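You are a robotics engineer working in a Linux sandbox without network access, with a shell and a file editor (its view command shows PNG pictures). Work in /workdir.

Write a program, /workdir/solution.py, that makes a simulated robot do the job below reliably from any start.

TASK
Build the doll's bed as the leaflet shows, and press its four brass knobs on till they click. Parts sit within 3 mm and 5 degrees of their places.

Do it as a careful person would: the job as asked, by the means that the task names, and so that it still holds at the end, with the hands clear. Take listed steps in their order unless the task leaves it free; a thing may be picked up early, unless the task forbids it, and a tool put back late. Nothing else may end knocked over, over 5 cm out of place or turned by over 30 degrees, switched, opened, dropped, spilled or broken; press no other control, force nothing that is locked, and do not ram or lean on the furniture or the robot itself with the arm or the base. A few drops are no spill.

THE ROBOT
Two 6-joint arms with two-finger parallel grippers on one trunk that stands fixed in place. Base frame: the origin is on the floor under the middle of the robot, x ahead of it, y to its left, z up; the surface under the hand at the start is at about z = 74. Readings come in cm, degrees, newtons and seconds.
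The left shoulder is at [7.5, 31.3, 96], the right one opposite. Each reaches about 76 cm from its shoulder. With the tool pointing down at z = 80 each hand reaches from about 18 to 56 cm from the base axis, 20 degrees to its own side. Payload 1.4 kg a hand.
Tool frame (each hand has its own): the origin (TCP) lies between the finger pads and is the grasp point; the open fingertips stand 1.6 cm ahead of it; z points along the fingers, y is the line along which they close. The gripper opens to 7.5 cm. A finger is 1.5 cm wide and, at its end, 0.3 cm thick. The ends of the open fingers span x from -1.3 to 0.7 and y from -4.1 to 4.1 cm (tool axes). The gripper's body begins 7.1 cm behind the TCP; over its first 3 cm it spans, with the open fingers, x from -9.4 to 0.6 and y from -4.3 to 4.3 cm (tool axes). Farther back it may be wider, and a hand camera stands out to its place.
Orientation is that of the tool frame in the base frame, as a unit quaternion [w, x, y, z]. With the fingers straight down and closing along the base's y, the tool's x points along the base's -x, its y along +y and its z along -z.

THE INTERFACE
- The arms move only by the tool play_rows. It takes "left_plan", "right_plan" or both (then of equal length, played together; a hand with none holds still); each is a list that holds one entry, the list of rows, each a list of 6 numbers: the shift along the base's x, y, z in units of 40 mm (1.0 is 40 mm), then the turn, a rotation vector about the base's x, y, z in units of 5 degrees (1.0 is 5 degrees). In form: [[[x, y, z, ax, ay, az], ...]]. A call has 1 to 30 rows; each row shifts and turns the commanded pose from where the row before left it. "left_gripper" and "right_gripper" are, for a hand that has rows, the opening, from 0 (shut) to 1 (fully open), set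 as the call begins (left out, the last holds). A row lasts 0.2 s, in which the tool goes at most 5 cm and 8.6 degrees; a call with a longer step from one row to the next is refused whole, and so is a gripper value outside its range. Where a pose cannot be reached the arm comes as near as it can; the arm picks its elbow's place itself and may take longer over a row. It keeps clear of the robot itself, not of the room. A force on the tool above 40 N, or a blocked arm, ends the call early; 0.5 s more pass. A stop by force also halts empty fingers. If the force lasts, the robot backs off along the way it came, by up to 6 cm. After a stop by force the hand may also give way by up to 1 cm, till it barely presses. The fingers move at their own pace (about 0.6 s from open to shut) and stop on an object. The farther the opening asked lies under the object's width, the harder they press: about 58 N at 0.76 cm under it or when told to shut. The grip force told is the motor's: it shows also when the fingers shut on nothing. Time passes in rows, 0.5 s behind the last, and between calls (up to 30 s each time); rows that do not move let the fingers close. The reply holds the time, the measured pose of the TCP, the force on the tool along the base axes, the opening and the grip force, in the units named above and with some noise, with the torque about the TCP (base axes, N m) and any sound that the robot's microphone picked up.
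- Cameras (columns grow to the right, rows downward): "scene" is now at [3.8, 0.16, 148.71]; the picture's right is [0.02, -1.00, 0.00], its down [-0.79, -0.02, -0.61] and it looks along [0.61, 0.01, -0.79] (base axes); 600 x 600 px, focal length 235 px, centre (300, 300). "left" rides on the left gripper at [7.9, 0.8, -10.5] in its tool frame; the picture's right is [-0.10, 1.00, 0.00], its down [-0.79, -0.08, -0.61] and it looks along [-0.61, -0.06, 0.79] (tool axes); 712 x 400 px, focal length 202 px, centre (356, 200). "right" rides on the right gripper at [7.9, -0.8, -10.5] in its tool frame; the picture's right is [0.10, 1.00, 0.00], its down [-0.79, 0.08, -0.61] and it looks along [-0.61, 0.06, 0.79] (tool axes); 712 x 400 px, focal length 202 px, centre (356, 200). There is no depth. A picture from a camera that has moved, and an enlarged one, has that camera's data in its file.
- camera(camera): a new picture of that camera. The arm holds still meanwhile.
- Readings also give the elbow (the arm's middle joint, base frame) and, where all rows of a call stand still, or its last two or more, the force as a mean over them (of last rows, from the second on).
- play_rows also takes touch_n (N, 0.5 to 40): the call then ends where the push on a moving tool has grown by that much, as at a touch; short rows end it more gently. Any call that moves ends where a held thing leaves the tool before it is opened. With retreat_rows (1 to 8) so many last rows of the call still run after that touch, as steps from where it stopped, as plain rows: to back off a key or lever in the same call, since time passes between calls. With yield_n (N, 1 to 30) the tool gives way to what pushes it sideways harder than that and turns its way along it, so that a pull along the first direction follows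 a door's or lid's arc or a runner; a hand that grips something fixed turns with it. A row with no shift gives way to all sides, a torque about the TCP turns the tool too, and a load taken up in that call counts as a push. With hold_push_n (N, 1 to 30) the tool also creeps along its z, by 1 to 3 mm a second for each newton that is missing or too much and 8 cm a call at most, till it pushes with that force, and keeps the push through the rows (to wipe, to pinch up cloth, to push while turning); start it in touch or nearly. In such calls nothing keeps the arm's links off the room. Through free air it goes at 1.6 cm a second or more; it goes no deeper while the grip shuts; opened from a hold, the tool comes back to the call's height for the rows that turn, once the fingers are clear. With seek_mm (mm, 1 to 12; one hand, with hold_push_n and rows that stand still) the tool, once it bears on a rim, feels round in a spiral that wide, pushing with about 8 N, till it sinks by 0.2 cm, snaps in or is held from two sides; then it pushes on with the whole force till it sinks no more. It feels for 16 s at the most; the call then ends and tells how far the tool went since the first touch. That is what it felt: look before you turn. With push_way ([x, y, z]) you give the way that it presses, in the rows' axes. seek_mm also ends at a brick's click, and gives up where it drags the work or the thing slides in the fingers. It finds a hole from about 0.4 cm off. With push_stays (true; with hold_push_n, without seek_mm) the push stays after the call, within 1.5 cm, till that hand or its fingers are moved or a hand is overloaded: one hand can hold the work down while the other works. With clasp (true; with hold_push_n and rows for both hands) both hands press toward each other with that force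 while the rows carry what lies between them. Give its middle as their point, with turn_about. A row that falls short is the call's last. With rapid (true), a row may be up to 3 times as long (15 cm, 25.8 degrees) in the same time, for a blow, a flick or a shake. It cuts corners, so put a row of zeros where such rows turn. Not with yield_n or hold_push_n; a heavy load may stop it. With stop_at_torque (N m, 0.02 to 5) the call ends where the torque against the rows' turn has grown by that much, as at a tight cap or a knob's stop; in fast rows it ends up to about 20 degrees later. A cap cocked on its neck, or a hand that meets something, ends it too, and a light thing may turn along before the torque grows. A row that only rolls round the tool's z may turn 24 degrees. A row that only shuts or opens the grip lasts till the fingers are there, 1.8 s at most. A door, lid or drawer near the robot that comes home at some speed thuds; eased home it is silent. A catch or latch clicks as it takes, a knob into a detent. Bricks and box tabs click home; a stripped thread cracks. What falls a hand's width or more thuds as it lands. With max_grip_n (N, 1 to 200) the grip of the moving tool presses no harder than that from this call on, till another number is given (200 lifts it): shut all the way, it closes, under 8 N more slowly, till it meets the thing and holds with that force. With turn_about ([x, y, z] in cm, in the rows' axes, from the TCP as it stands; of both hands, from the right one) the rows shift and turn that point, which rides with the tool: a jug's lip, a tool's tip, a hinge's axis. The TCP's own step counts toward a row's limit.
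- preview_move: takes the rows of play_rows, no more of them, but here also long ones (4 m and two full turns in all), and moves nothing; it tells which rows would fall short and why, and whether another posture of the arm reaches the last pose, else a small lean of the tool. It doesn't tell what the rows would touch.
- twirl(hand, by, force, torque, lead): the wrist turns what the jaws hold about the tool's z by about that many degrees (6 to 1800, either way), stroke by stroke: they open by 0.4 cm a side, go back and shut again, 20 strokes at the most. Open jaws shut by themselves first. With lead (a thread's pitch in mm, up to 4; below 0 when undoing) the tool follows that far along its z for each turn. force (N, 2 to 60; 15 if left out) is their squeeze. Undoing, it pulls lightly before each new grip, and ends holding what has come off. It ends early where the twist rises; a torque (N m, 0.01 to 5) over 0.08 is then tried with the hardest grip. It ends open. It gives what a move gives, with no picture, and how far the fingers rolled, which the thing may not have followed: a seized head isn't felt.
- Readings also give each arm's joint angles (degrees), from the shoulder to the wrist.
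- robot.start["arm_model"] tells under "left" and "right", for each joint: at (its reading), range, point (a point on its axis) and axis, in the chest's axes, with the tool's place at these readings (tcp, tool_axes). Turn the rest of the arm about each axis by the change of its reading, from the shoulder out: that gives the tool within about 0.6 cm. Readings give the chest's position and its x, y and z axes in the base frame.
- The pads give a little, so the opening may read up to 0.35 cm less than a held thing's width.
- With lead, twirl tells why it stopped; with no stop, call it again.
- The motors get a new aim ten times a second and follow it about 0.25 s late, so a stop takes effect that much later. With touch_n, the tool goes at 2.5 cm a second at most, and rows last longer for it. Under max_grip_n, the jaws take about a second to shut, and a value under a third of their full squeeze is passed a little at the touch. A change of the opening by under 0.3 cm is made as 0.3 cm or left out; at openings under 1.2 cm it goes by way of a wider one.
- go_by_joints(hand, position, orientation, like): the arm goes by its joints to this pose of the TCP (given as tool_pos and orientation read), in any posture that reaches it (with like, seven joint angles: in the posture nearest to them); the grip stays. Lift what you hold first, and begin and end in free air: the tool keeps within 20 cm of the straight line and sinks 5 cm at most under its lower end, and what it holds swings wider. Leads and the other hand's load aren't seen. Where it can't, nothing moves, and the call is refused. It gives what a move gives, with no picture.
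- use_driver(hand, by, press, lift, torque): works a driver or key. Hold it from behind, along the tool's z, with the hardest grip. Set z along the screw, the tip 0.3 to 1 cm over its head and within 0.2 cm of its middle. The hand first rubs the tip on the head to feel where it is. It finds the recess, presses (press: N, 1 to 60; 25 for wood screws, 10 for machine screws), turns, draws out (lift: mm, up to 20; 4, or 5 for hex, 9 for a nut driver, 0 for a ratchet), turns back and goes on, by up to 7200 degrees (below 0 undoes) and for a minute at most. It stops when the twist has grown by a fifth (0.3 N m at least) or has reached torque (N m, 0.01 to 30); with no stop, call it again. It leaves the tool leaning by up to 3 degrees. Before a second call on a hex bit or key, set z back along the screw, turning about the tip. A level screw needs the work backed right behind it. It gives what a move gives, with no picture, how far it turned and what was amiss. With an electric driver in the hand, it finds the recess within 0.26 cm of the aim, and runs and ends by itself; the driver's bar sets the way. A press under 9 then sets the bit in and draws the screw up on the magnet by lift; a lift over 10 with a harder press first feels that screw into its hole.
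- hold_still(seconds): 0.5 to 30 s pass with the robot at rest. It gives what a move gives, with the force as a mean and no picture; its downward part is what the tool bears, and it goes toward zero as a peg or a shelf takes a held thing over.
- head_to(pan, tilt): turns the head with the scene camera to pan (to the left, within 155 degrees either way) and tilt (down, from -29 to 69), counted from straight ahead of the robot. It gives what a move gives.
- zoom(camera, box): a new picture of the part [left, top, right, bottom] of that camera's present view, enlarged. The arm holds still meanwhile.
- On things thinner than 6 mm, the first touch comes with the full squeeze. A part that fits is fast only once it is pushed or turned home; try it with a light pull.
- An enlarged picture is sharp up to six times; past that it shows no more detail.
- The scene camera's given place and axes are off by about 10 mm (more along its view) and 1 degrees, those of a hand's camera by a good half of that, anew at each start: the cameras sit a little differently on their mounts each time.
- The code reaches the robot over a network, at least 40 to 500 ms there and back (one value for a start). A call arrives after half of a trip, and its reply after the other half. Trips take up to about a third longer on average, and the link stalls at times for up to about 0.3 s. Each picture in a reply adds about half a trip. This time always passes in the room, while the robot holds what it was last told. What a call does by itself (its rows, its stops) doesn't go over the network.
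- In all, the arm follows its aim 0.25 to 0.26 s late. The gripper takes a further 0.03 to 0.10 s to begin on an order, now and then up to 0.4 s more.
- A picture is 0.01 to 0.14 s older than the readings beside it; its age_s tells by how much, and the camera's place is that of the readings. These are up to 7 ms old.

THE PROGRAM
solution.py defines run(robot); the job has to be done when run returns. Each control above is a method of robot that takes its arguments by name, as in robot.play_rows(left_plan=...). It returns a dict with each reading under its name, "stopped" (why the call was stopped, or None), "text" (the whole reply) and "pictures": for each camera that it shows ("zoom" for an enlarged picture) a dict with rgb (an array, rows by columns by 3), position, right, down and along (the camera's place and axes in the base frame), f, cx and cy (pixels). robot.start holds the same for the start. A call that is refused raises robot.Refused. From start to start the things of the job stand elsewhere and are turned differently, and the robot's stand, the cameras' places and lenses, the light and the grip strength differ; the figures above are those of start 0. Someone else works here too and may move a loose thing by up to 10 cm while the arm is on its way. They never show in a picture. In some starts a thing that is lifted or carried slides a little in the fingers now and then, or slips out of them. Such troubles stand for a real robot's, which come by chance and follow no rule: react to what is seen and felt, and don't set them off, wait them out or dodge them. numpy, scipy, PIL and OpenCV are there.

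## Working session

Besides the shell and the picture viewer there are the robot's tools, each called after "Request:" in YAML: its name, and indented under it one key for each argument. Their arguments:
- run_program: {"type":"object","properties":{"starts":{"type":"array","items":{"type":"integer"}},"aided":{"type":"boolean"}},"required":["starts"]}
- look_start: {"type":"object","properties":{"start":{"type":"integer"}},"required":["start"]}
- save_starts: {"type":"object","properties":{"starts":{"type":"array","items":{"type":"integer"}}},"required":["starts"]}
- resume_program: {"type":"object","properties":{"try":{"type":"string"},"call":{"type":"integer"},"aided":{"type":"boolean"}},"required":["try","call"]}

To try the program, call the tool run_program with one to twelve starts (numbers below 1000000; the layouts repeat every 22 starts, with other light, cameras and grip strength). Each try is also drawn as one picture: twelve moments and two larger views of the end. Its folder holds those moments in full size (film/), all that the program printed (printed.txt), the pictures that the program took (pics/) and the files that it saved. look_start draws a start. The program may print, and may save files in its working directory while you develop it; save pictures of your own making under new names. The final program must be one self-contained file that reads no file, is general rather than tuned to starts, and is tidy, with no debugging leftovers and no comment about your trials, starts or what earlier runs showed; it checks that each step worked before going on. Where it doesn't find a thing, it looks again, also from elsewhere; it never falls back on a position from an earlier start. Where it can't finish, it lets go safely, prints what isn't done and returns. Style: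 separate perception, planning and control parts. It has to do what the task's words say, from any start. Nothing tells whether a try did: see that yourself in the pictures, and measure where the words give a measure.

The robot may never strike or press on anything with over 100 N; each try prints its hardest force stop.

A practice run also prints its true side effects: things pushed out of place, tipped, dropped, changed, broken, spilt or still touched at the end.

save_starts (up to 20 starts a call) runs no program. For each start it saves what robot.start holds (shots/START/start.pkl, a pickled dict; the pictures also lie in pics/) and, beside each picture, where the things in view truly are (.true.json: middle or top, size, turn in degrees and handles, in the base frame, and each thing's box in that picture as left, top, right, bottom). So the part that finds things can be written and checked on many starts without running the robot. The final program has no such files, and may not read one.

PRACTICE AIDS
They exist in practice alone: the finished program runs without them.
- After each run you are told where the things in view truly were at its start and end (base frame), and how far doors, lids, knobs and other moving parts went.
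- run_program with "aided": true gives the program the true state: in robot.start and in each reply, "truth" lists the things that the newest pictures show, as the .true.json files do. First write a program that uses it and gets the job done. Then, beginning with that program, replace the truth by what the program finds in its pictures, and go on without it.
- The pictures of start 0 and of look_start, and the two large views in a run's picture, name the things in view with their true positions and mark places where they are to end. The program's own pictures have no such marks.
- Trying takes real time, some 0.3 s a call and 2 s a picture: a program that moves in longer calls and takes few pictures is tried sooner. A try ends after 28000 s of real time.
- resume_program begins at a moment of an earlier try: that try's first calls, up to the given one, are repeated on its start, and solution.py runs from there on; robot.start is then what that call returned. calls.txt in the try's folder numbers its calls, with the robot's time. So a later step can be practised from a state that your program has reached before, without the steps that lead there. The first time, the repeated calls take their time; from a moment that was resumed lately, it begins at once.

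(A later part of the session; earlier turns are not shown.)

```bash
cd /workdir; cat src/a_geometry.py src/b_models.py
```

```text
"""Builds the doll's bed: two ends, two rails, five slats, two heart panels, four knobs.

Lengths are in cm and angles in degrees unless a name says otherwise.
Sections: geometry, models, perception, planning, control, the job.
"""
import itertools

import cv2
import numpy as np
from scipy import ndimage
from scipy.spatial import ConvexHull
from scipy.spatial.transform import Rotation

cv2.setNumThreads(1)

# ======================================================================================
# Geometry
# ======================================================================================

EX, EY, EZ = np.eye(3)


def unit(v):
    v = np.asarray(v, float)
    return v / np.maximum(np.linalg.norm(v, axis=-1, keepdims=True), 1e-12)


def norm(v):
    return float(np.linalg.norm(v))


def cross(a, b):
    return a[..., [1, 2, 0]] * b[..., [2, 0, 1]] - a[..., [2, 0, 1]] * b[..., [1, 2, 0]]


def rot(axis, degrees):
    """Rotation matrix about a unit axis."""
    x, y, z = axis
    c, s = np.cos(np.radians(degrees)), np.sin(np.radians(degrees))
    k = 1 - c
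    return np.array([[c + x * x * k, x * y * k - z * s, x * z * k + y * s],
                     [y * x * k + z * s, c + y * y * k, y * z * k - x * s],
                     [z * x * k - y * s, z * y * k + x * s, c + z * z * k]])


def rot_vec(radians):
    return rot(unit(radians), np.degrees(norm(radians)))


def turn_of(matrix):
    """Rotation vector (radians) of a rotation matrix."""
    return Rotation.from_matrix(matrix).as_rotvec()


def first(pair):
    return pair[0]


def wrap(degrees, period=360.0):
    return (degrees + period / 2) % period - period / 2


class Pose:
    """A rigid transform; `a @ b` chains two, calling one maps points."""

    def __init__(self, p=(0, 0, 0), R=None):
        self.p = np.array(p, float)
        self.R = np.eye(3) if R is None else np.array(R, float)

    def __matmul__(self, other):
        return Pose(self.p + self.R @ other.p, self.R @ other.R)

    def __call__(self, points):
        return np.asarray(points, float) @ self.R.T + self.p

    @property
    def inv(self):
        return Pose(-self.R.T @ self.p, self.R.T)

    @property
    def yaw(self):
        return float(np.degrees(np.arctan2(self.R[1, 0], self.R[0, 0])))

    @property
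    def tilt(self):
        return float(np.degrees(np.arccos(np.clip(self.R[2, 2], -1, 1))))

    def shifted(self, shift):
        return Pose(self.p + shift, self.R)

    def turned(self, R, about):
        return Pose(about + R @ (self.p - about), R @ self.R)

    def twist_to(self, other):
        """Shift and turn (radians) that lead to another pose."""
        return np.r_[other.p - self.p, turn_of(other.R @ self.R.T)]

    def gap_to(self, other):
        """Distance and angle to another pose."""
        twist = self.twist_to(other)
        return norm(twist[:3]), float(np.degrees(norm(twist[3:])))

    def toward(self, other, share):
        R = rot_vec(share * turn_of(other.R @ self.R.T)) @ self.R
        return Pose(self.p + share * (other.p - self.p), R)


def flat_pose(x, y, z, yaw):
    return Pose((x, y, z), rot(EZ, yaw))


def box(x0, x1, y0, y1, z0, z1):
    return np.array(list(itertools.product((x0, x1), (y0, y1), (z0, z1))), float)


def prism(outline, axis, low, high):
    """Corners of a convex outline drawn out along one axis."""
    outline = np.array(outline, float)
    return np.vstack([np.insert(outline, axis, level, axis=1) for level in (low, high)])


def lathe(profile, sides=24):
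    """Corners of a convex (radius, height) profile turned about z."""
    angle = np.arange(sides) * 2 * np.pi / sides
    return np.array([(r * np.cos(a), r * np.sin(a), z) for r, z in profile for a in angle])


def mirrored(pieces, axis=0):
    sign = np.where(np.arange(3) == axis, -1, 1)
    return list(pieces) + [piece * sign for piece in pieces]


class Solid:
    """A union of convex pieces, with points along those edges that a camera can see.

    `lines` are edges drawn on its faces, `bulk` a few boxes that enclose it, and `veil` is
    the margin within which it counts as hiding what lies behind it.
    """

    def __init__(self, pieces, lines=(), bulk=None, spacing=0.08, sharp=30.0, veil=0.0):
        self.pieces, self.veil = pieces, veil
        self.corners = np.vstack(pieces)
        self.low, self.high = self.corners.min(0), self.corners.max(0)
        self.centre = (self.low + self.high) / 2
        self.radius = norm(self.high - self.low) / 2
        self.bulk = np.array([(b.min(0), b.max(0)) for b in bulk or [self.corners]])
        self.balls = np.vstack([self._fill(low, high) for low, high in self.bulk])
        hulls = [ConvexHull(piece) for piece in pieces]
        planes = [np.unique(hull.equations.round(6) + 0.0, axis=0) for hull in hulls]
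        self.planes = np.vstack(planes)
        self.first_plane = np.cumsum([0] + [len(p) for p in planes[:-1]])
        rows = [row for hull in hulls for row in self._hull_edges(hull, spacing)]
        edges = self._creases(np.vstack(rows))
        drawn = [self._sample(np.array(a), np.array(b), np.array(n), np.array(n), spacing)
                 for a, b, n in lines]
        edges = np.vstack([edges] + drawn)
        self.points, self.tangents, self.normals_a, self.normals_b = np.split(edges, 4, axis=1)
        bend = np.sum(self.normals_a * self.normals_b, 1)
        self.sharp = (bend < np.cos(np.radians(sharp))) | (bend > 0.99999)

    @staticmethod
    def _fill(low, high):
        """Balls (x, y, z, radius) that roughly fill a box."""
        radius = max((high - low).min() / 2, 0.6, (high - low).max() / 30)
        counts = np.maximum(np.round((high - low) / (2 * radius)), 1).astype(int)
        steps = [low[a] + (np.arange(counts[a]) + 0.5) / counts[a] * (high - low)[a] for a in range(3)]
        return np.array([(*point, radius) for point in itertools.product(*steps)])

    @staticmethod
    def _sample(a, b, normal_a, normal_b, spacing):
        count = max(1, int(round(norm(b - a) / spacing)))
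        points = a + (np.arange(count)[:, None] + 0.5) / count * (b - a)
        return np.c_[points, np.tile(np.r_[unit(b - a), normal_a, normal_b], (count, 1))]

    def _hull_edges(self, hull, spacing):
        normals = hull.equations[:, :3]
        for i, neighbours in enumerate(hull.neighbors):
            for k, j in enumerate(neighbours):
                if j > i and normals[i] @ normals[j] < 0.9995:
                    a, b = hull.points[np.delete(hull.simplices[i], k)]
                    yield self._sample(a, b, normals[i], normals[j], spacing)

    def _creases(self, edges):
        """Drops the seams between pieces; inner corners count as lines on a face."""
        points, tangents, first, second = np.split(edges, 4, axis=1)
        angle = (np.arange(24) + 0.37) * np.pi / 12
        ring = (np.cos(angle)[:, None, None] * first
                + np.sin(angle)[:, None, None] * cross(tangents, first))
        inside = np.array([self.depth(points + 0.02 * way) > 0 for way in ring])
        own = (np.sum(ring * first, 2) < 0) & (np.sum(ring * second, 2) < 0)
        filled = inside.sum(0)
        alone = filled == own.sum(0)
        keep = alone | ((np.abs(filled - 12) > 1) & (filled < 22))
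        outward = unit(np.sum(ring * ~inside[..., None], 0))
        edges = np.c_[points, tangents, np.where(alone[:, None], first, outward),
                      np.where(alone[:, None], second, outward)]
        return edges[keep]

    def depth(self, points):
        """How deep points lie in the solid; below zero outside."""
        height = points @ self.planes[:, :3].T + self.planes[:, 3]
        return -np.maximum.reduceat(height, self.first_plane, axis=1).min(1)

    def hides(self, points, eye, grow=-0.015):
        """Whether the solid, grown by a margin, lies between the eye and each point."""
        rays = eye - points
        offset = self.centre - points
        share = np.clip(np.sum(offset * rays, 1) / np.sum(rays * rays, 1), 0, 1)
        near = np.linalg.norm(offset - share[:, None] * rays, axis=1) < self.radius + abs(grow)
        hidden = np.zeros(len(points), bool)
        if near.any():
            height = points[near] @ self.planes[:, :3].T + self.planes[:, 3] - grow
            slope = rays[near] @ self.planes[:, :3].T
            slope = np.where(np.abs(slope) < 1e-9, 1e-9, slope)
            meets = -height / slope
            enter = np.maximum.reduceat(np.where(slope < 0, meets, 0), self.first_plane, axis=1)
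            leave = np.minimum.reduceat(np.where(slope > 0, meets, 1), self.first_plane, axis=1)
            hidden[near] = (np.maximum(enter, 0) < np.minimum(leave, 1)).any(1)
        return hidden


class Frame:
    """A pose that may ride on another frame; a frame with a solid is a body."""

    def __init__(self, local, parent=None, solid=None):
        self.local, self.parent, self.solid = local, parent, solid

    @property
    def pose(self):
        return self.local if self.parent is None else self.parent.pose @ self.local

    def place(self, pose, parent=None):
        self.parent = parent
        self.local = pose if parent is None else parent.pose.inv @ pose

    def rides_on(self, frame):
        return self is frame or (self.parent is not None and self.parent.rides_on(frame))


def box_gaps(points, bodies):
    """Distance from each point to the nearest of the boxes that enclose these bodies."""
    flat = np.reshape(points, (-1, 3)).astype(np.float32)
    gaps = np.full(len(flat), 50.0, np.float32)
    for body in bodies:
        pose = body.pose
        local = (flat - pose.p.astype(np.float32)) @ pose.R.astype(np.float32)
        for low, high in body.solid.bulk.astype(np.float32):
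            outside = np.maximum(np.maximum(low - local, local - high), 0)
            np.minimum(gaps, np.einsum("na,na->n", outside, outside) ** 0.5, out=gaps)
    return gaps.reshape(np.shape(points)[:-1])


# ======================================================================================
# Models of the parts (x along a part, z up, origin under its middle) and of the bed
# ======================================================================================

BOARD_HALF, BOARD_THICK, BOARD_RIM = np.array([18.0, 44.0]), 0.9, 0.4
END_SPACING, RAIL_X, RAIL_Z, BAR_TOP = 27.0, 5.8, 4.2, 7.2
SLAT_PITCH, SLAT_Z = 4.8, 6.0
PEG_X, PEG_HEIGHT, KNOB_MIDDLE = 8.55, 0.7, 1.7
KNOB_BULK = np.array([0, 0, -0.3])
HOLDER_FLOOR = 0.6
POST_TOP = {"tall": 16.6, "short": 12.6}
PANELS = {"tall panel": (8.9, 11.1, 4.0), "short panel": (4.9, 6.1, 1.5)}  # shoulder, top, heart's tip


def ring(radius, z, normal, sides=16):
    points = lathe([(radius, z)], sides)
    return [(points[k - 1], points[k], normal) for k in range(sides)]


def end_solid(top):
    notch_in, notch_out = RAIL_X - 0.68, RAIL_X + 0.68
    half = [box(8.0, 9.6, -1.1, 1.1, 1.0, top),
            box(7.4, 8.0, 0.37, 1.1, 1.0, top),
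            box(7.4, 8.0, -1.1, -0.37, 1.0, top),
            box(7.4, 8.0, -0.37, 0.37, 1.0, BAR_TOP),
            prism([(-2.6, 0), (2.6, 0), (2.6, 0.45), (1.1, 1), (-1.1, 1), (-2.6, 0.45)], 0, 7.4, 9.6),
            prism([(notch_out, 5.7), (7.4, 5.7), (7.4, BAR_TOP), (notch_out + 0.15, BAR_TOP),
                   (notch_out, 7.05)], 1, -0.6, 0.6),
            lathe([(0.3, top), (0.3, top + 0.55), (0.19, top + PEG_HEIGHT)], 16) + (PEG_X, 0, 0)]
    side = [(notch_in, 5.7), (notch_in, 7.05), (notch_in - 0.15, BAR_TOP)]
    bar = [box(-7.4, 7.4, -0.6, 0.6, 3.2, 5.7),
           prism(side + [(-x, z) for x, z in side], 1, -0.6, 0.6)]
    bulk = mirrored([box(7.4, 9.6, -1.1, 1.1, 0, top), half[4], half[6]])
    return Solid(mirrored(half) + bar, bulk=bulk + [box(-7.4, 7.4, -0.6, 0.6, 3.2, BAR_TOP)])


def rail_solid():
    def tooth(x0, x1, bevel):
        return prism([(x0, 2.4), (x1, 2.4), (x1, 2.85), (x1 - bevel, 3), (x0 + 0.15, 3), (x0, 2.85)],
                     1, -0.6, 0.6)

    half = [box(14.18, 15.2, -0.6, 0.6, 0, 1.5), tooth(1.07, SLAT_PITCH - 1.07, 0.15),
            tooth(SLAT_PITCH + 1.07, 2 * SLAT_PITCH - 1.07, 0.15), tooth(2 * SLAT_PITCH + 1.07, 15.2, 0)]
    return Solid(mirrored(half) + [box(-12.82, 12.82, -0.6, 0.6, 0, 1.5),
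                                   box(-15.2, 15.2, -0.6, 0.6, 1.5, 2.4)])


def slat_solid():
    boss = [(-4.92, 0), (4.92, 0), (5.12, 0.3), (5.12, 0.6), (-5.12, 0.6), (-5.12, 0.3)]
    return Solid([box(-7, 7, -1, 1, 0.6, 1.5), prism(boss, 1, -1, 1)])


def panel_solid(shoulder, top, heart_tip):
    arch = [(6.6 * np.cos(a), shoulder + (top - shoulder) * np.sin(a))
            for a in np.linspace(0, np.pi, 17)]
    plate = [(-7.7, 0), (7.7, 0), (7.9, 0.25), (7.9, shoulder), (-7.9, shoulder), (-7.9, 0.25)]
    lobe = [(0, 0)] + [(0.72 + 0.85 * np.cos(a), 2.13 + 0.85 * np.sin(a))
                       for a in np.radians(np.linspace(-41, 148, 9))]
    heart = [((sx * a[0], 0.302 * sy, heart_tip + a[1]), (sx * b[0], 0.302 * sy, heart_tip + b[1]),
              (0, sy, 0)) for a, b in zip(lobe, lobe[1:]) for sx in (-1, 1) for sy in (-1, 1)]
    pieces = [prism(plate, 1, -0.3, 0.3), prism(arch, 1, -0.3, 0.3)]
    return Solid(pieces, heart, bulk=pieces)


def knob_solid():
    """The knob has its origin in the middle of the ball and its hole toward -z."""
    base = [(0.9, 0), (0.9, 0.45), (0.7, 0.75)]
    ball = [(0.7, 0.75), (1.1, 1.35), (1.1, 2.1), (0.7, 2.68), (0.35, 2.8)]
    return Solid([lathe(profile, 32) - (0, 0, KNOB_MIDDLE) for profile in (base, ball)],
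                 ring(0.33, -KNOB_MIDDLE, -EZ) + ring(0.705, 2.685 - KNOB_MIDDLE, EZ), sharp=60)


def board_solid():
    """The board has its origin in the middle of the felt."""
    (x, y), (a, b) = BOARD_HALF, BOARD_HALF - BOARD_RIM
    felt = [(-a, -b, 0), (a, -b, 0), (a, b, 0), (-a, b, 0)]
    return Solid([box(-x, x, -y, y, -BOARD_THICK, 0)],
                 [(felt[k - 1], felt[k], (0, 0, 1)) for k in range(4)], spacing=0.25)


def holder_solid():
    return Solid(mirrored([box(-5, 5, 2.9, 4.5, 0.6, 2.8)], 1)
                 + [box(-5, 5, -2.1, 2.1, 0.6, 2.8), box(-5, 5, -4.5, 4.5, 0, 0.6)])


SOLIDS = {"tall end": end_solid(POST_TOP["tall"]), "short end": end_solid(POST_TOP["short"]),
          "rail": rail_solid(), "slat": slat_solid(), "knob": knob_solid(),
          **{kind: panel_solid(*heights) for kind, heights in PANELS.items()},
          "holder": holder_solid(), "board": board_solid(),
          "felt": Solid([prism(box(-1, 1, -1, 1, 0, 0)[::2, :2] * (BOARD_HALF - BOARD_RIM), 2, -0.05, 0)],
                        spacing=0.25)}

COUNTS = {"tall end": 1, "short end": 1, "tall panel": 1, "short panel": 1, "slat": 5, "rail": 2, "knob": 4}

# The ways in which a part can lie, as turns about its own x axis, the usual one first.
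ROLLS = {"end": (0, 90), "panel": (0, 90), "slat": (0, 90, -90, 180), "rail": (0, 90, -90, 180),
         "knob": (90, 0, 162), "holder": (0,)}


def family(kind):
    return kind.split()[-1]


def resting(kind, R, x, y, floor):
    """The pose in which a part with these axes rests on a floor, its middle over (x, y)."""
    solid = SOLIDS[kind]
    middle = R @ solid.centre
    return Pose((x - middle[0], y - middle[1], floor - (solid.corners @ R[2]).min()), R)
```

```bash
cd /workdir; cat src/b_robot.py src/c_fit.py
```

```text
# ======================================================================================
# Models of the robot (the gripper in its tool frame)
# ======================================================================================

FULL_OPENING, TIP_Z = 7.5, 1.6

# Cuts through a finger: z, front x, back x, and inner and outer y from its gripping face.
FINGER_CUTS = np.array([(TIP_Z, 0.6, -0.5, 0, 0.26), (0, 0.66, -1.96, 0, 0.5),
                        (-1, 0.66, -2.84, 0.07, 0.71), (-3, 0.72, -4.64, 0.2, 1.43),
                        (-4.2, 0.75, -6.8, 0.26, 1.9), (-5, 0.78, -9.6, 0.3, 2.2)])


def finger_solid(side):
    cuts = [box(back, front, side * inner, side * outer, z, z)
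            for z, front, back, inner, outer in FINGER_CUTS]
    pieces = [np.vstack(pair) for pair in zip(cuts, cuts[1:])]
    return Solid(pieces, bulk=pieces, sharp=100, veil=0.12)


def screen(*boxes):
    pieces = [box(*limits) for limits in boxes]
    return Solid(pieces, bulk=pieces, spacing=50, veil=0.2)


FINGER_SOLIDS = {side: finger_solid(side) for side in (1, -1)}
FINGER_FEET = {side: screen((-9.8, 0.8, -2 * side, 2.2 * side, -6.8, -5)) for side in (1, -1)}
PALM = screen((-10, 0.6, -4.9, 4.9, -9.3, -5.6), (-7.5, -1.3, -3.1, 3.1, -20, -9))
CAMERA_MOUNT = screen((-2, 8, -2, 2, -12.6, -11), (6.5, 12, -3.3, 3.3, -15, -9.5))
LINK_SCREENS = {1: screen((-6.5, 6.5, -6.5, 6.5, 0, 32)),
                2: screen((-10.5, -1.5, -4.5, 4.5, -3, 28)),
                3: screen((-4, 4, -4, 4, -3, 4), (-11.5, -3.5, -3.4, 3.4, 3, 11))}


def beads(start, end, radius, count):
    return np.c_[np.linspace(start, end, count), np.full(count, radius)]


def finger_balls():
    """Balls (x, y, z, radius) that fill the finger on the side of +y."""
    balls = []
    for z in (TIP_Z - 0.14, 1.0, 0.4, -0.4, -1.4, -2.6, -3.8, -5.0):
        _, front, back, _, outer = (np.interp(-z, -FINGER_CUTS[:, 0], c) for c in FINGER_CUTS.T)
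        r = outer / 2
        count = int(np.ceil((front - back) / (0.7 + 1.2 * r))) + 1
        balls.append(beads((front - r, r, z), (back + r, r, z), r, count))
    return np.vstack(balls + [beads((-0.4, 1.1, -6.2), (-8.8, 1.1, -6.2), 1.4, 4)])


FINGER_BALLS = finger_balls()
PALM_BALLS = np.vstack([beads((-1.2, y, -7.6), (-8.2, y, -7.6), 2.3, 4) for y in (-3, 0, 3)]
                       + [beads((-4.4, 0, -11), (-4.4, 0, -17), 3.8, 3),
                          beads((0.5, 0, -11.8), (5.5, 0, -11.8), 1.6, 3),
                          beads((9.3, -0.8, -12.3), (9.3, 0.8, -12.3), 3.0, 2)])
LINK_BALLS = {1: beads((0, 0, 16), (0, 0, 26.4), 7.0, 2), 2: beads((-6, 0, 4), (-6, 0, 24.5), 5.5, 5),
              3: beads((-5, 0, 7.4), (-8.5, 0, 7.4), 4.3, 2)}
TRUNK_BOXES = np.array([[(-15, -42, 0), (17.5, 42, 92)], [(-6, -6, 90), (8, 6, 160)]], float)


def gripper_balls(opening):
    finger = FINGER_BALLS + (0, opening / 2, 0, 0)
    return np.vstack([finger, finger * (1, -1, 1, 1), PALM_BALLS])


def spin(axis, degrees):
    """Rotation matrices about axis 0, 1 or 2 for an array of angles."""
    c, s = np.cos(np.radians(degrees)), np.sin(np.radians(degrees))
    a, b = (axis + 1) % 3, (axis + 2) % 3
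    R = np.zeros(np.shape(degrees) + (3, 3))
    R[..., axis, axis], R[..., a, a], R[..., b, b], R[..., a, b], R[..., b, a] = 1, c, c, -s, s
    return R


class Linkage:
    """Kinematics of one arm. Joint angles count from the upright pose, alike for both arms."""

    AXES = (2, 1, 1, 1, 0, 2)
    LINKS = np.array([(2, 0, 0), (0, 0, 26.4), (-6, 0, 24.5), (0, 0, 7.4), (0, 0, 0), (4.4, 0, 16.63)])
    LISTED = [0, 1, 3, 4, 5, 6]
    UPRIGHT = np.array([0, 0, 0, 0, 90, 0])
    STRAIGHTEST_ELBOW = 22.0

    def __init__(self, model, chest):
        self.base = np.r_[model["point"][0][:2], model["point"][1][2]] + np.round(chest, 1)
        mirror = np.sign(model["axis"][0][2])
        self.signs = np.array([mirror, 1, 1, 1, mirror, mirror])
        ends = (np.array(model["range"])[self.LISTED].T - self.UPRIGHT) * self.signs
        self.low, self.high = ends.min(0), ends.max(0)
        self.low[2] = self.STRAIGHTEST_ELBOW

    def from_reading(self, angles):
        return (np.array(angles)[self.LISTED] - self.UPRIGHT) * self.signs

    def chain(self, q):
        """Places of the six joints and the TCP, and the axes of the six links."""
        q = np.asarray(q, float)
        places, axes, R = [np.broadcast_to(self.base, q.shape[:-1] + (3,))], [], np.eye(3)
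        for j in range(6):
            R = R @ spin(self.AXES[j], q[..., j])
            axes.append(R)
            places.append(places[-1] + R @ self.LINKS[j])
        return places, axes

    def pose(self, q):
        places, axes = self.chain(q)
        return Pose(places[-1], axes[-1])

    def jacobian(self, q):
        """Shift (cm) and turn (radians) of the tool for a degree of each joint."""
        places, axes = self.chain(q)
        ways = np.array([R[:, k] for R, k in zip(axes, self.AXES)])
        return np.radians(np.c_[cross(ways, places[-1] - np.array(places[:-1])), ways].T)

    def solve(self, p, R):
        """Joint angles, elbow up, for one tool pose or many; NaN where it is too far."""
        wrist = p - R @ self.LINKS[5] - self.base
        swing = np.degrees(np.arctan2(wrist[..., 1], wrist[..., 0]))
        R = spin(2, -swing) @ R
        side = -np.arcsin(np.clip(R[..., 1, 2], -1, 1))
        roll = np.arctan2(R[..., 1, 0], R[..., 1, 1])
        pitch = (np.arctan2(R[..., 0, 2], R[..., 2, 2]) + 1) % (2 * np.pi) - 1
        out = np.hypot(wrist[..., 0], wrist[..., 1]) - self.LINKS[0, 0] - self.LINKS[3, 2] * np.sin(pitch)
        up = wrist[..., 2] - self.LINKS[3, 2] * np.cos(pitch)
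        upper, fore = norm(self.LINKS[1]), norm(self.LINKS[2])
        cosine = (out ** 2 + up ** 2 - upper ** 2 - fore ** 2) / (2 * upper * fore)
        bend = np.arccos(np.where(np.abs(cosine) <= 1, cosine, np.nan))
        shoulder = np.arctan2(out, up) - np.arctan2(fore * np.sin(bend), upper + fore * np.cos(bend))
        elbow = bend - np.arctan2(self.LINKS[2, 0], self.LINKS[2, 2])
        rest = np.degrees([shoulder, elbow, pitch - shoulder - elbow, side, roll])
        return np.stack([swing, *rest], -1)

    def room(self, q):
        """Degrees left to the nearest joint limit."""
        return np.nan_to_num(np.minimum(q - self.low, self.high - q), nan=-99).min(-1)


class Calibration:
    """Tracks how far an arm truly stands from its readings, as a Kalman filter.

    The state holds six joint offsets, the sag of four joints under the arm's weight, a shift of
    the base, and six joint errors that hold only near the pose of the last look.
    """

    SPREAD = np.r_[np.full(6, 2.0), np.full(4, 0.8), 1.4, 1.4, 0.4, 0.15, 0.15, 0.15, 0.3, 0.3, 0.3]
    DRIFT = 0.012
    NEAR = 70.0
    LOCAL = slice(13, 19)

    def __init__(self, linkage):
        self.linkage = linkage
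        self.x = np.zeros(len(self.SPREAD))
        self.P = np.diag(self.SPREAD ** 2)
        self.looked_at = np.zeros(6)

    def _kept(self, q):
        return np.exp(-np.linalg.norm(q - self.looked_at, axis=-1) / self.NEAR)

    def _levers(self, q):
        places, axes = self.linkage.chain(q)
        weight = (places[4] + places[6]) / 2
        return np.stack([cross(weight - places[j], -EZ + 0 * weight)[..., None, :]
                         @ axes[j][..., self.linkage.AXES[j], None] / reach
                         for j, reach in ((1, 30), (2, 30), (3, 15), (4, 15))], -1)[..., 0, 0, :]

    def error(self, q):
        """True joint angles less the read ones."""
        error = self.x[:6] + self._kept(q)[..., None] * self.x[self.LOCAL]
        error[..., 1:5] += self.x[6:10] * self._levers(q)
        return error

    @property
    def shift(self):
        return self.x[10:13]

    def chain(self, q):
        places, axes = self.linkage.chain(q + self.error(q))
        return [place + self.shift for place in places], axes

    def pose(self, q):
        places, axes = self.chain(q)
        return Pose(places[-1], axes[-1])

    def solve(self, p, R):
        """The readings at which the tool truly has this pose."""
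        true = self.linkage.solve(p - self.shift, R)
        return true - self.error(true - self.error(true))

    def _predict(self, q):
        kept, scale = self._kept(q), np.ones(len(self.x))
        scale[self.LOCAL] = kept
        fresh = np.full(len(self.x), self.DRIFT ** 2 * (1 - kept))
        fresh[self.LOCAL] = self.SPREAD[self.LOCAL] ** 2 * (1 - kept ** 2 + 0.03)
        J = self.linkage.jacobian(q + self.error(q))
        H = np.c_[J, J[:, 1:5] * self._levers(q), np.eye(6, 3), J]
        return self.x * scale, self.P * np.outer(scale, scale) + np.diag(fresh), H

    def doubt(self, q):
        """Uncertainty of the tool's pose, as a basis for `Fit`."""
        _, P, H = self._predict(q)
        return np.linalg.cholesky(H @ P @ H.T + 1e-12 * np.eye(6))

    def learn(self, q, pose, covariance):
        """Takes in a fitted tool pose; the covariance is in units of `doubt`."""
        doubt, expected = self.doubt(q), self.pose(q)
        x, P, H = self._predict(q)
        gain = P @ np.linalg.solve(doubt, H).T
        self.x, self.looked_at = x, q.copy()
        for _ in range(2):
            self.x = self.x + gain @ np.linalg.solve(doubt, expected.twist_to(pose))
            expected = self.pose(q)
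        self.P = P - gain @ (np.eye(6) - covariance) @ gain.T


# ======================================================================================
# Perception: fitting models to the edges in pictures
# ======================================================================================

class View:
    """A picture with the frame of its camera (x right, y down, z along)."""

    BINS = 8

    def __init__(self, picture, camera):
        self.rgb = np.ascontiguousarray(picture["rgb"])
        self.camera = camera
        self.f = float(picture["f"])
        self.centre = np.array([picture["cx"], picture["cy"]], float) - 0.5
        self.size = np.array(self.rgb.shape[1::-1])
        self.log = np.log(self.rgb.astype(np.float32) + 24)
        self.smooth = cv2.GaussianBlur(self.log, (0, 0), 0.9)
        self._edge_maps, self._blurred = {}, {}

    def project(self, points):
        """Pixels and depths of points."""
        local = self.camera.pose.inv(points)
        depth = local[..., 2]
        return self.centre + self.f * local[..., :2] / np.maximum(depth, 0.1)[..., None], depth

    def shows(self, points, border=2):
        pixels, depth = self.project(points)
        return (depth > 1) & np.all((pixels > border) & (pixels < self.size - 1 - border), -1)

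    def rays(self, pixels):
        flat = (np.asarray(pixels, float) - self.centre) / self.f
        return np.concatenate([flat, np.ones_like(flat[..., :1])], -1) @ self.camera.pose.R.T

    def on_level(self, pixels, z):
        rays, eye = self.rays(pixels), self.camera.pose.p
        return eye + rays * ((z - eye[2]) / rays[..., 2:])

    def blurred(self, sigma):
        if sigma not in self._blurred:
            self._blurred[sigma] = cv2.GaussianBlur(self.log, (0, 0), sigma)
        return self._blurred[sigma]

    def outside(self, bodies):
        """The bodies, less the camera's own housing."""
        return [b for b in bodies if not (b.solid is CAMERA_MOUNT and b.parent is self.camera.parent)]

    def cover(self, bodies):
        """Mask of the pixels that these bodies take up."""
        mask = np.zeros(self.rgb.shape[:2], np.uint8)
        for body in self.outside(bodies):
            for low, high in body.solid.bulk:
                pixels, depth = self.project(body.pose(box(*np.c_[low, high].ravel())))
                if depth.max() > 1:
                    hull = cv2.convexHull(np.clip(pixels, -9000, 9000).astype(np.int32))
                    cv2.fillConvexPoly(mask, hull, 1)
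        return mask

    def edge_map(self, shrink):
        """Edge strength for each direction of the normal, in a shrunken picture."""
        if shrink not in self._edge_maps:
            small = cv2.resize(self.smooth, None, fx=1 / shrink, fy=1 / shrink,
                               interpolation=cv2.INTER_AREA)
            gx, gy = (cv2.Sobel(small, cv2.CV_32F, a, 1 - a, scale=1 / 8) for a in (1, 0))
            total = np.ones((1, 3), np.float32)
            xx, yy, xy = (cv2.transform(a * b, total) for a, b in ((gx, gx), (gy, gy), (gx, gy)))
            power = np.sqrt(xx + yy) + 1e-6
            strength = power / (power + 0.09)
            c, s = (xx - yy) / power ** 2, 2 * xy / power ** 2
            maps = []
            for angle in np.arange(self.BINS) * 2 * np.pi / self.BINS:
                match = np.maximum(c * np.float32(np.cos(angle)) + s * np.float32(np.sin(angle)), 0)
                maps.append(np.pad(cv2.GaussianBlur(strength * match ** 2, (0, 0), 0.8), 1))
            self._edge_maps[shrink] = np.array(maps)
        return self._edge_maps[shrink]

    def edges_across(self, pixels, normals, reach, keep=4):
        """Offsets and strengths of the clearest edges along each normal."""
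        step = max(1.0, reach / 14)
        along = np.arange(-np.ceil(reach / step) - 2, np.ceil(reach / step) + 3) * step
        tangents = normals[:, ::-1] * (1, -1)
        image = self.smooth if step < 1.5 else self.blurred(round(step) * 0.6)
        profile = 0
        for side in (-2.0, 0.0, 2.0):
            grid = (pixels + side * tangents)[:, None] + along[:, None] * normals[:, None]
            profile = profile + cv2.remap(image, grid.astype(np.float32), None, cv2.INTER_LINEAR,
                                          borderMode=cv2.BORDER_REPLICATE) / 3
        slope = np.linalg.norm(profile[:, 2:] - profile[:, :-2], axis=2) / 2
        before, here, after = slope[:, :-2], slope[:, 1:-1], slope[:, 2:]
        peaks = np.where((here >= before) & (here > after), here, 0)
        fine = 0.5 * (before - after) / np.minimum(before - 2 * here + after, -1e-9)
        best = np.argsort(-peaks, axis=1)[:, :keep]
        offsets = np.take_along_axis(along[2:-2] + step * np.clip(fine, -1, 1), best, 1)
        peaks = np.take_along_axis(peaks, best, 1) ** 2
        return offsets, peaks / (peaks + 0.05 ** 2)


class Outline:
    """Points on the edges of one body that one view shows."""

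    def __init__(self, view, body, others, spacing):
        self.view, self.body = view, body
        solid, pose, eye = body.solid, body.pose, view.camera.pose.p
        sight = pose.inv(eye) - solid.points
        face_a, face_b = (np.sum(sight * n, 1) > 0 for n in (solid.normals_a, solid.normals_b))
        index = np.flatnonzero((face_a ^ face_b) | (solid.sharp & face_a))
        index = index[view.shows(pose(solid.points[index]), 3)]
        self.points, self.tangents = solid.points[index], solid.tangents[index]
        self.rim = (face_a ^ face_b)[index]
        pixels, normals, length = self.image()
        direction = np.round(np.arctan2(normals[:, 1], normals[:, 0]) / np.pi * 6) % 6
        cell = np.floor(pixels / spacing)
        key = ((cell[:, 0] * 1000 + cell[:, 1]) * 6 + direction) * 64 + self._line_keys()
        index = np.unique(key, return_index=True)[1]
        index = index[length[index] > 0.2]
        for other in others:
            if len(index):
                into = other.pose.inv
                grow = -0.015 if other is body else other.solid.veil
                index = index[~other.solid.hides((into @ pose)(self.points[index]), into(eye), grow)]
        self.points, self.tangents, self.rim = (
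            a[index] for a in (self.points, self.tangents, self.rim))

    def _line_keys(self):
        foot = self.points - np.sum(self.points * self.tangents, 1)[:, None] * self.tangents
        return np.round(foot @ (3.1, 7.3, 11.7)) % 64

    def image(self):
        """Pixels, unit normals in the picture, and foreshortening of the edge points."""
        pose = self.body.pose
        pixels, depth = self.view.project(pose(self.points))
        way = self.view.project(pose(self.points + 0.01 * self.tangents))[0] - pixels
        length = np.linalg.norm(way, axis=1) * depth / (0.01 * self.view.f)
        return pixels, unit(way)[:, ::-1] * (1, -1), length

    def motion(self, free):
        """Pixel motion of each point for a unit step of each unknown."""
        points, camera = self.body.pose(self.points), self.view.camera.pose
        local = camera.inv(points)
        columns = []
        for frame, basis in free.items():
            sign = self.body.rides_on(frame) - self.view.camera.rides_on(frame)
            axes = np.eye(3) if frame.parent is None else frame.parent.pose.R
            shift, turn = (axes @ basis[:3]).T, (axes @ basis[3:]).T
            columns.append(sign * (shift + cross(turn[None], (points - frame.pose.p)[:, None])))
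        move = np.concatenate(columns, 1) @ camera.R
        flat = local[:, None, :2] / local[:, None, 2:]
        return (move[..., :2] - flat * move[..., 2:]) * (self.view.f / local[:, 2, None, None])


def freedom(shift, turn):
    """Independent uncertainties of a pose: cm along, and degrees about, its parent's axes."""
    basis = np.diag(np.r_[np.broadcast_to(shift, 3), np.radians(np.broadcast_to(turn, 3))])
    return basis[:, basis.any(0)]


def on_table(shift, turn):
    return freedom((shift, shift, 0), (0, 0, turn))


class Fit:
    """Moves frames, each within its uncertainty, till the bodies' edges meet the pictures'."""

    MODEL_ERROR = 0.035

    def __init__(self, views, bodies, free, screens=(), spacing=9):
        self.views, self.bodies, self.free, self.spacing = views, list(bodies), free, spacing
        self.screens = self.bodies + [s for s in screens if s not in self.bodies]
        self.start = {frame: frame.local for frame in free}
        ends = np.cumsum([basis.shape[1] for basis in free.values()])
        self.slots = {f: slice(e - b.shape[1], e) for (f, b), e in zip(free.items(), ends)}
        self.x = np.zeros(ends[-1])
        self.covariance = np.eye(ends[-1])
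        self.support = {}

    def set(self, x):
        self.x = x
        for frame, basis in self.free.items():
            twist, start = basis @ x[self.slots[frame]], self.start[frame]
            frame.local = Pose(start.p + twist[:3], rot_vec(twist[3:]) @ start.R)

    def search_for(self, frame, bodies, views=None):
        """Coarse search for one of the frames alone, by some of the bodies."""
        frame.local = self.start[frame]
        alone = Fit(views or self.views, bodies, {frame: self.free[frame]}, self.screens, self.spacing)
        alone.search(tries=300 * len(alone.x))
        self.x[self.slots[frame]] = alone.x

    def undo(self):
        self.set(np.zeros_like(self.x))

    def outlines(self, spacing):
        centres = np.array([s.pose(s.solid.centre) for s in self.screens])
        radii = np.array([s.solid.radius + s.solid.veil for s in self.screens])
        found = []
        for view in self.views:
            rays = centres - view.camera.pose.p
            away = np.linalg.norm(rays, axis=1)
            spread = np.where(away > radii, np.arcsin(np.minimum(radii / away, 1)), np.pi)
            frame = unit(view.rays([(0, 0), view.size / 2, view.size]))
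            field = np.arccos(frame @ frame[1] - 1e-9).max()
            for i, body in enumerate(self.bodies):
                if np.arccos(unit(rays[i]) @ frame[1] * 0.999999) < field + spread[i]:
                    apart = np.arccos(unit(rays) @ unit(rays[i]) * 0.999999)
                    before = (apart < spread + spread[i]) & (away - radii < away[i] + radii[i])
                    others = view.outside(self.screens[k] for k in np.flatnonzero(before))
                    found.append(Outline(view, body, others, spacing))
        return [outline for outline in found if len(outline.points) > 2]

    def search(self, tries=2500, most=260):
        """Coarse search for the best overlay within the uncertainties; returns its score."""
        random = np.random.default_rng(0)
        outlines = self.outlines(self.spacing)
        if not outlines:
            return 0.0
        sets = []
        for outline in outlines:
            pixels, normals, _ = outline.image()
            pick = random.permutation(len(pixels))[:max(25, most // len(outlines))]
            angle = np.arctan2(normals[pick, 1], normals[pick, 0])
            bins = np.round(angle / np.pi * View.BINS).astype(int) % View.BINS
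            sets.append((outline.view, pixels[pick], bins, outline.motion(self.free)[pick]))
        count = sum(len(pixels) for _, pixels, _, _ in sets)
        spread = sum(np.einsum("nka,nla->kl", m, m) for *_, m in sets) / count
        power, axes = np.linalg.eigh(spread)
        reach = np.sqrt(np.maximum(power, 1e-9))
        blur = max(1.5, reach.max() / 3.5)
        steps = (random.normal(size=(tries, len(reach))) * 1.2 * reach / np.hypot(reach, blur)) @ axes.T
        while True:
            score = -0.004 * np.sum((self.x + steps) ** 2, 1)
            for view, pixels, bins, motion in sets:
                own = np.sqrt(np.mean(np.sum(motion ** 2, (1, 2))) / reach.dot(reach))
                shrink = int(2 ** np.clip(np.round(np.log2(blur * own / 1.3 + 1e-9)), 0, 4))
                maps = view.edge_map(shrink)
                spots = [np.clip((pixels[:, a] + steps @ motion[..., a].T + 0.5) / shrink + 1,
                                 0, maps.shape[2 - a] - 1).astype(np.int32) for a in (0, 1)]
                score = score + maps[bins, spots[1], spots[0]].sum(1) / count
            order = np.argsort(-score)
            if blur <= 1.5:
                self.set(self.x + steps[order[0]])
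                return float(score[order[0]])
            wander = np.minimum(1.0 * blur / reach, 0.8)
            blur = max(1.5, blur / 1.6)
            parents = steps[order[(random.random(tries // 2) ** 2 * tries / 25).astype(int)]]
            steps = np.vstack([steps[order[:20]],
                               parents + (random.normal(size=parents.shape) * wander) @ axes.T])

    def refine(self, reaches=(8, 4)):
        """Least squares on the nearest edges; `support` then tells how well each body fits."""
        for reach in reaches:
            outlines = self.outlines(self.spacing)
            if not outlines:
                self.support = {}
                return self
            rows, found, noise = [], [], []
            for outline in outlines:
                pixels, normals, _ = outline.image()
                depth = outline.view.project(outline.body.pose(outline.points))[1]
                blurred = np.hypot(0.6, self.MODEL_ERROR * outline.view.f / depth)
                rows.append(np.einsum("nka,na->nk", outline.motion(self.free), normals))
                found.append(outline.view.edges_across(pixels, normals,
                                                       max(reach, 2.5 * np.median(blurred))))
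                noise.append(blurred)
            rows, noise = np.vstack(rows), np.concatenate(noise)
            offsets, strength = (np.vstack(part) for part in zip(*found))
            step = np.zeros_like(self.x)
            for width in np.geomspace(reach / 2, reach / 8, 6):
                miss = offsets - (rows @ step)[:, None]
                like = strength * np.exp(-0.5 * miss ** 2 / (width ** 2 + noise[:, None] ** 2))
                like /= like.sum(1, keepdims=True) + 0.25
                weight = like.sum(1) / noise ** 2 / 3
                normal = rows.T @ (rows * weight[:, None]) + np.eye(len(step))
                pull = rows.T @ (np.sum(like * offsets, 1) / noise ** 2 / 3) - self.x
                step = np.linalg.solve(normal, pull)
            self.set(self.x + step)
        self.covariance = np.linalg.inv(normal)
        hits = np.split(like.sum(1) / 0.8, np.cumsum([len(o.points) for o in outlines])[:-1])
        self.support = {}
        for outline, hit in zip(outlines, hits):
            self.support.setdefault(outline.body, []).extend(hit)
        return self

    def quality(self, body=None):
        """Share of a body's edge points (or of all) that lie on an edge in the pictures."""
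        hits = [h for b, own in self.support.items() if body in (None, b) for h in own]
        return float(np.sum(hits) / (len(hits) + 4))

    def seen(self, body):
        return len(self.support.get(body, ()))
```

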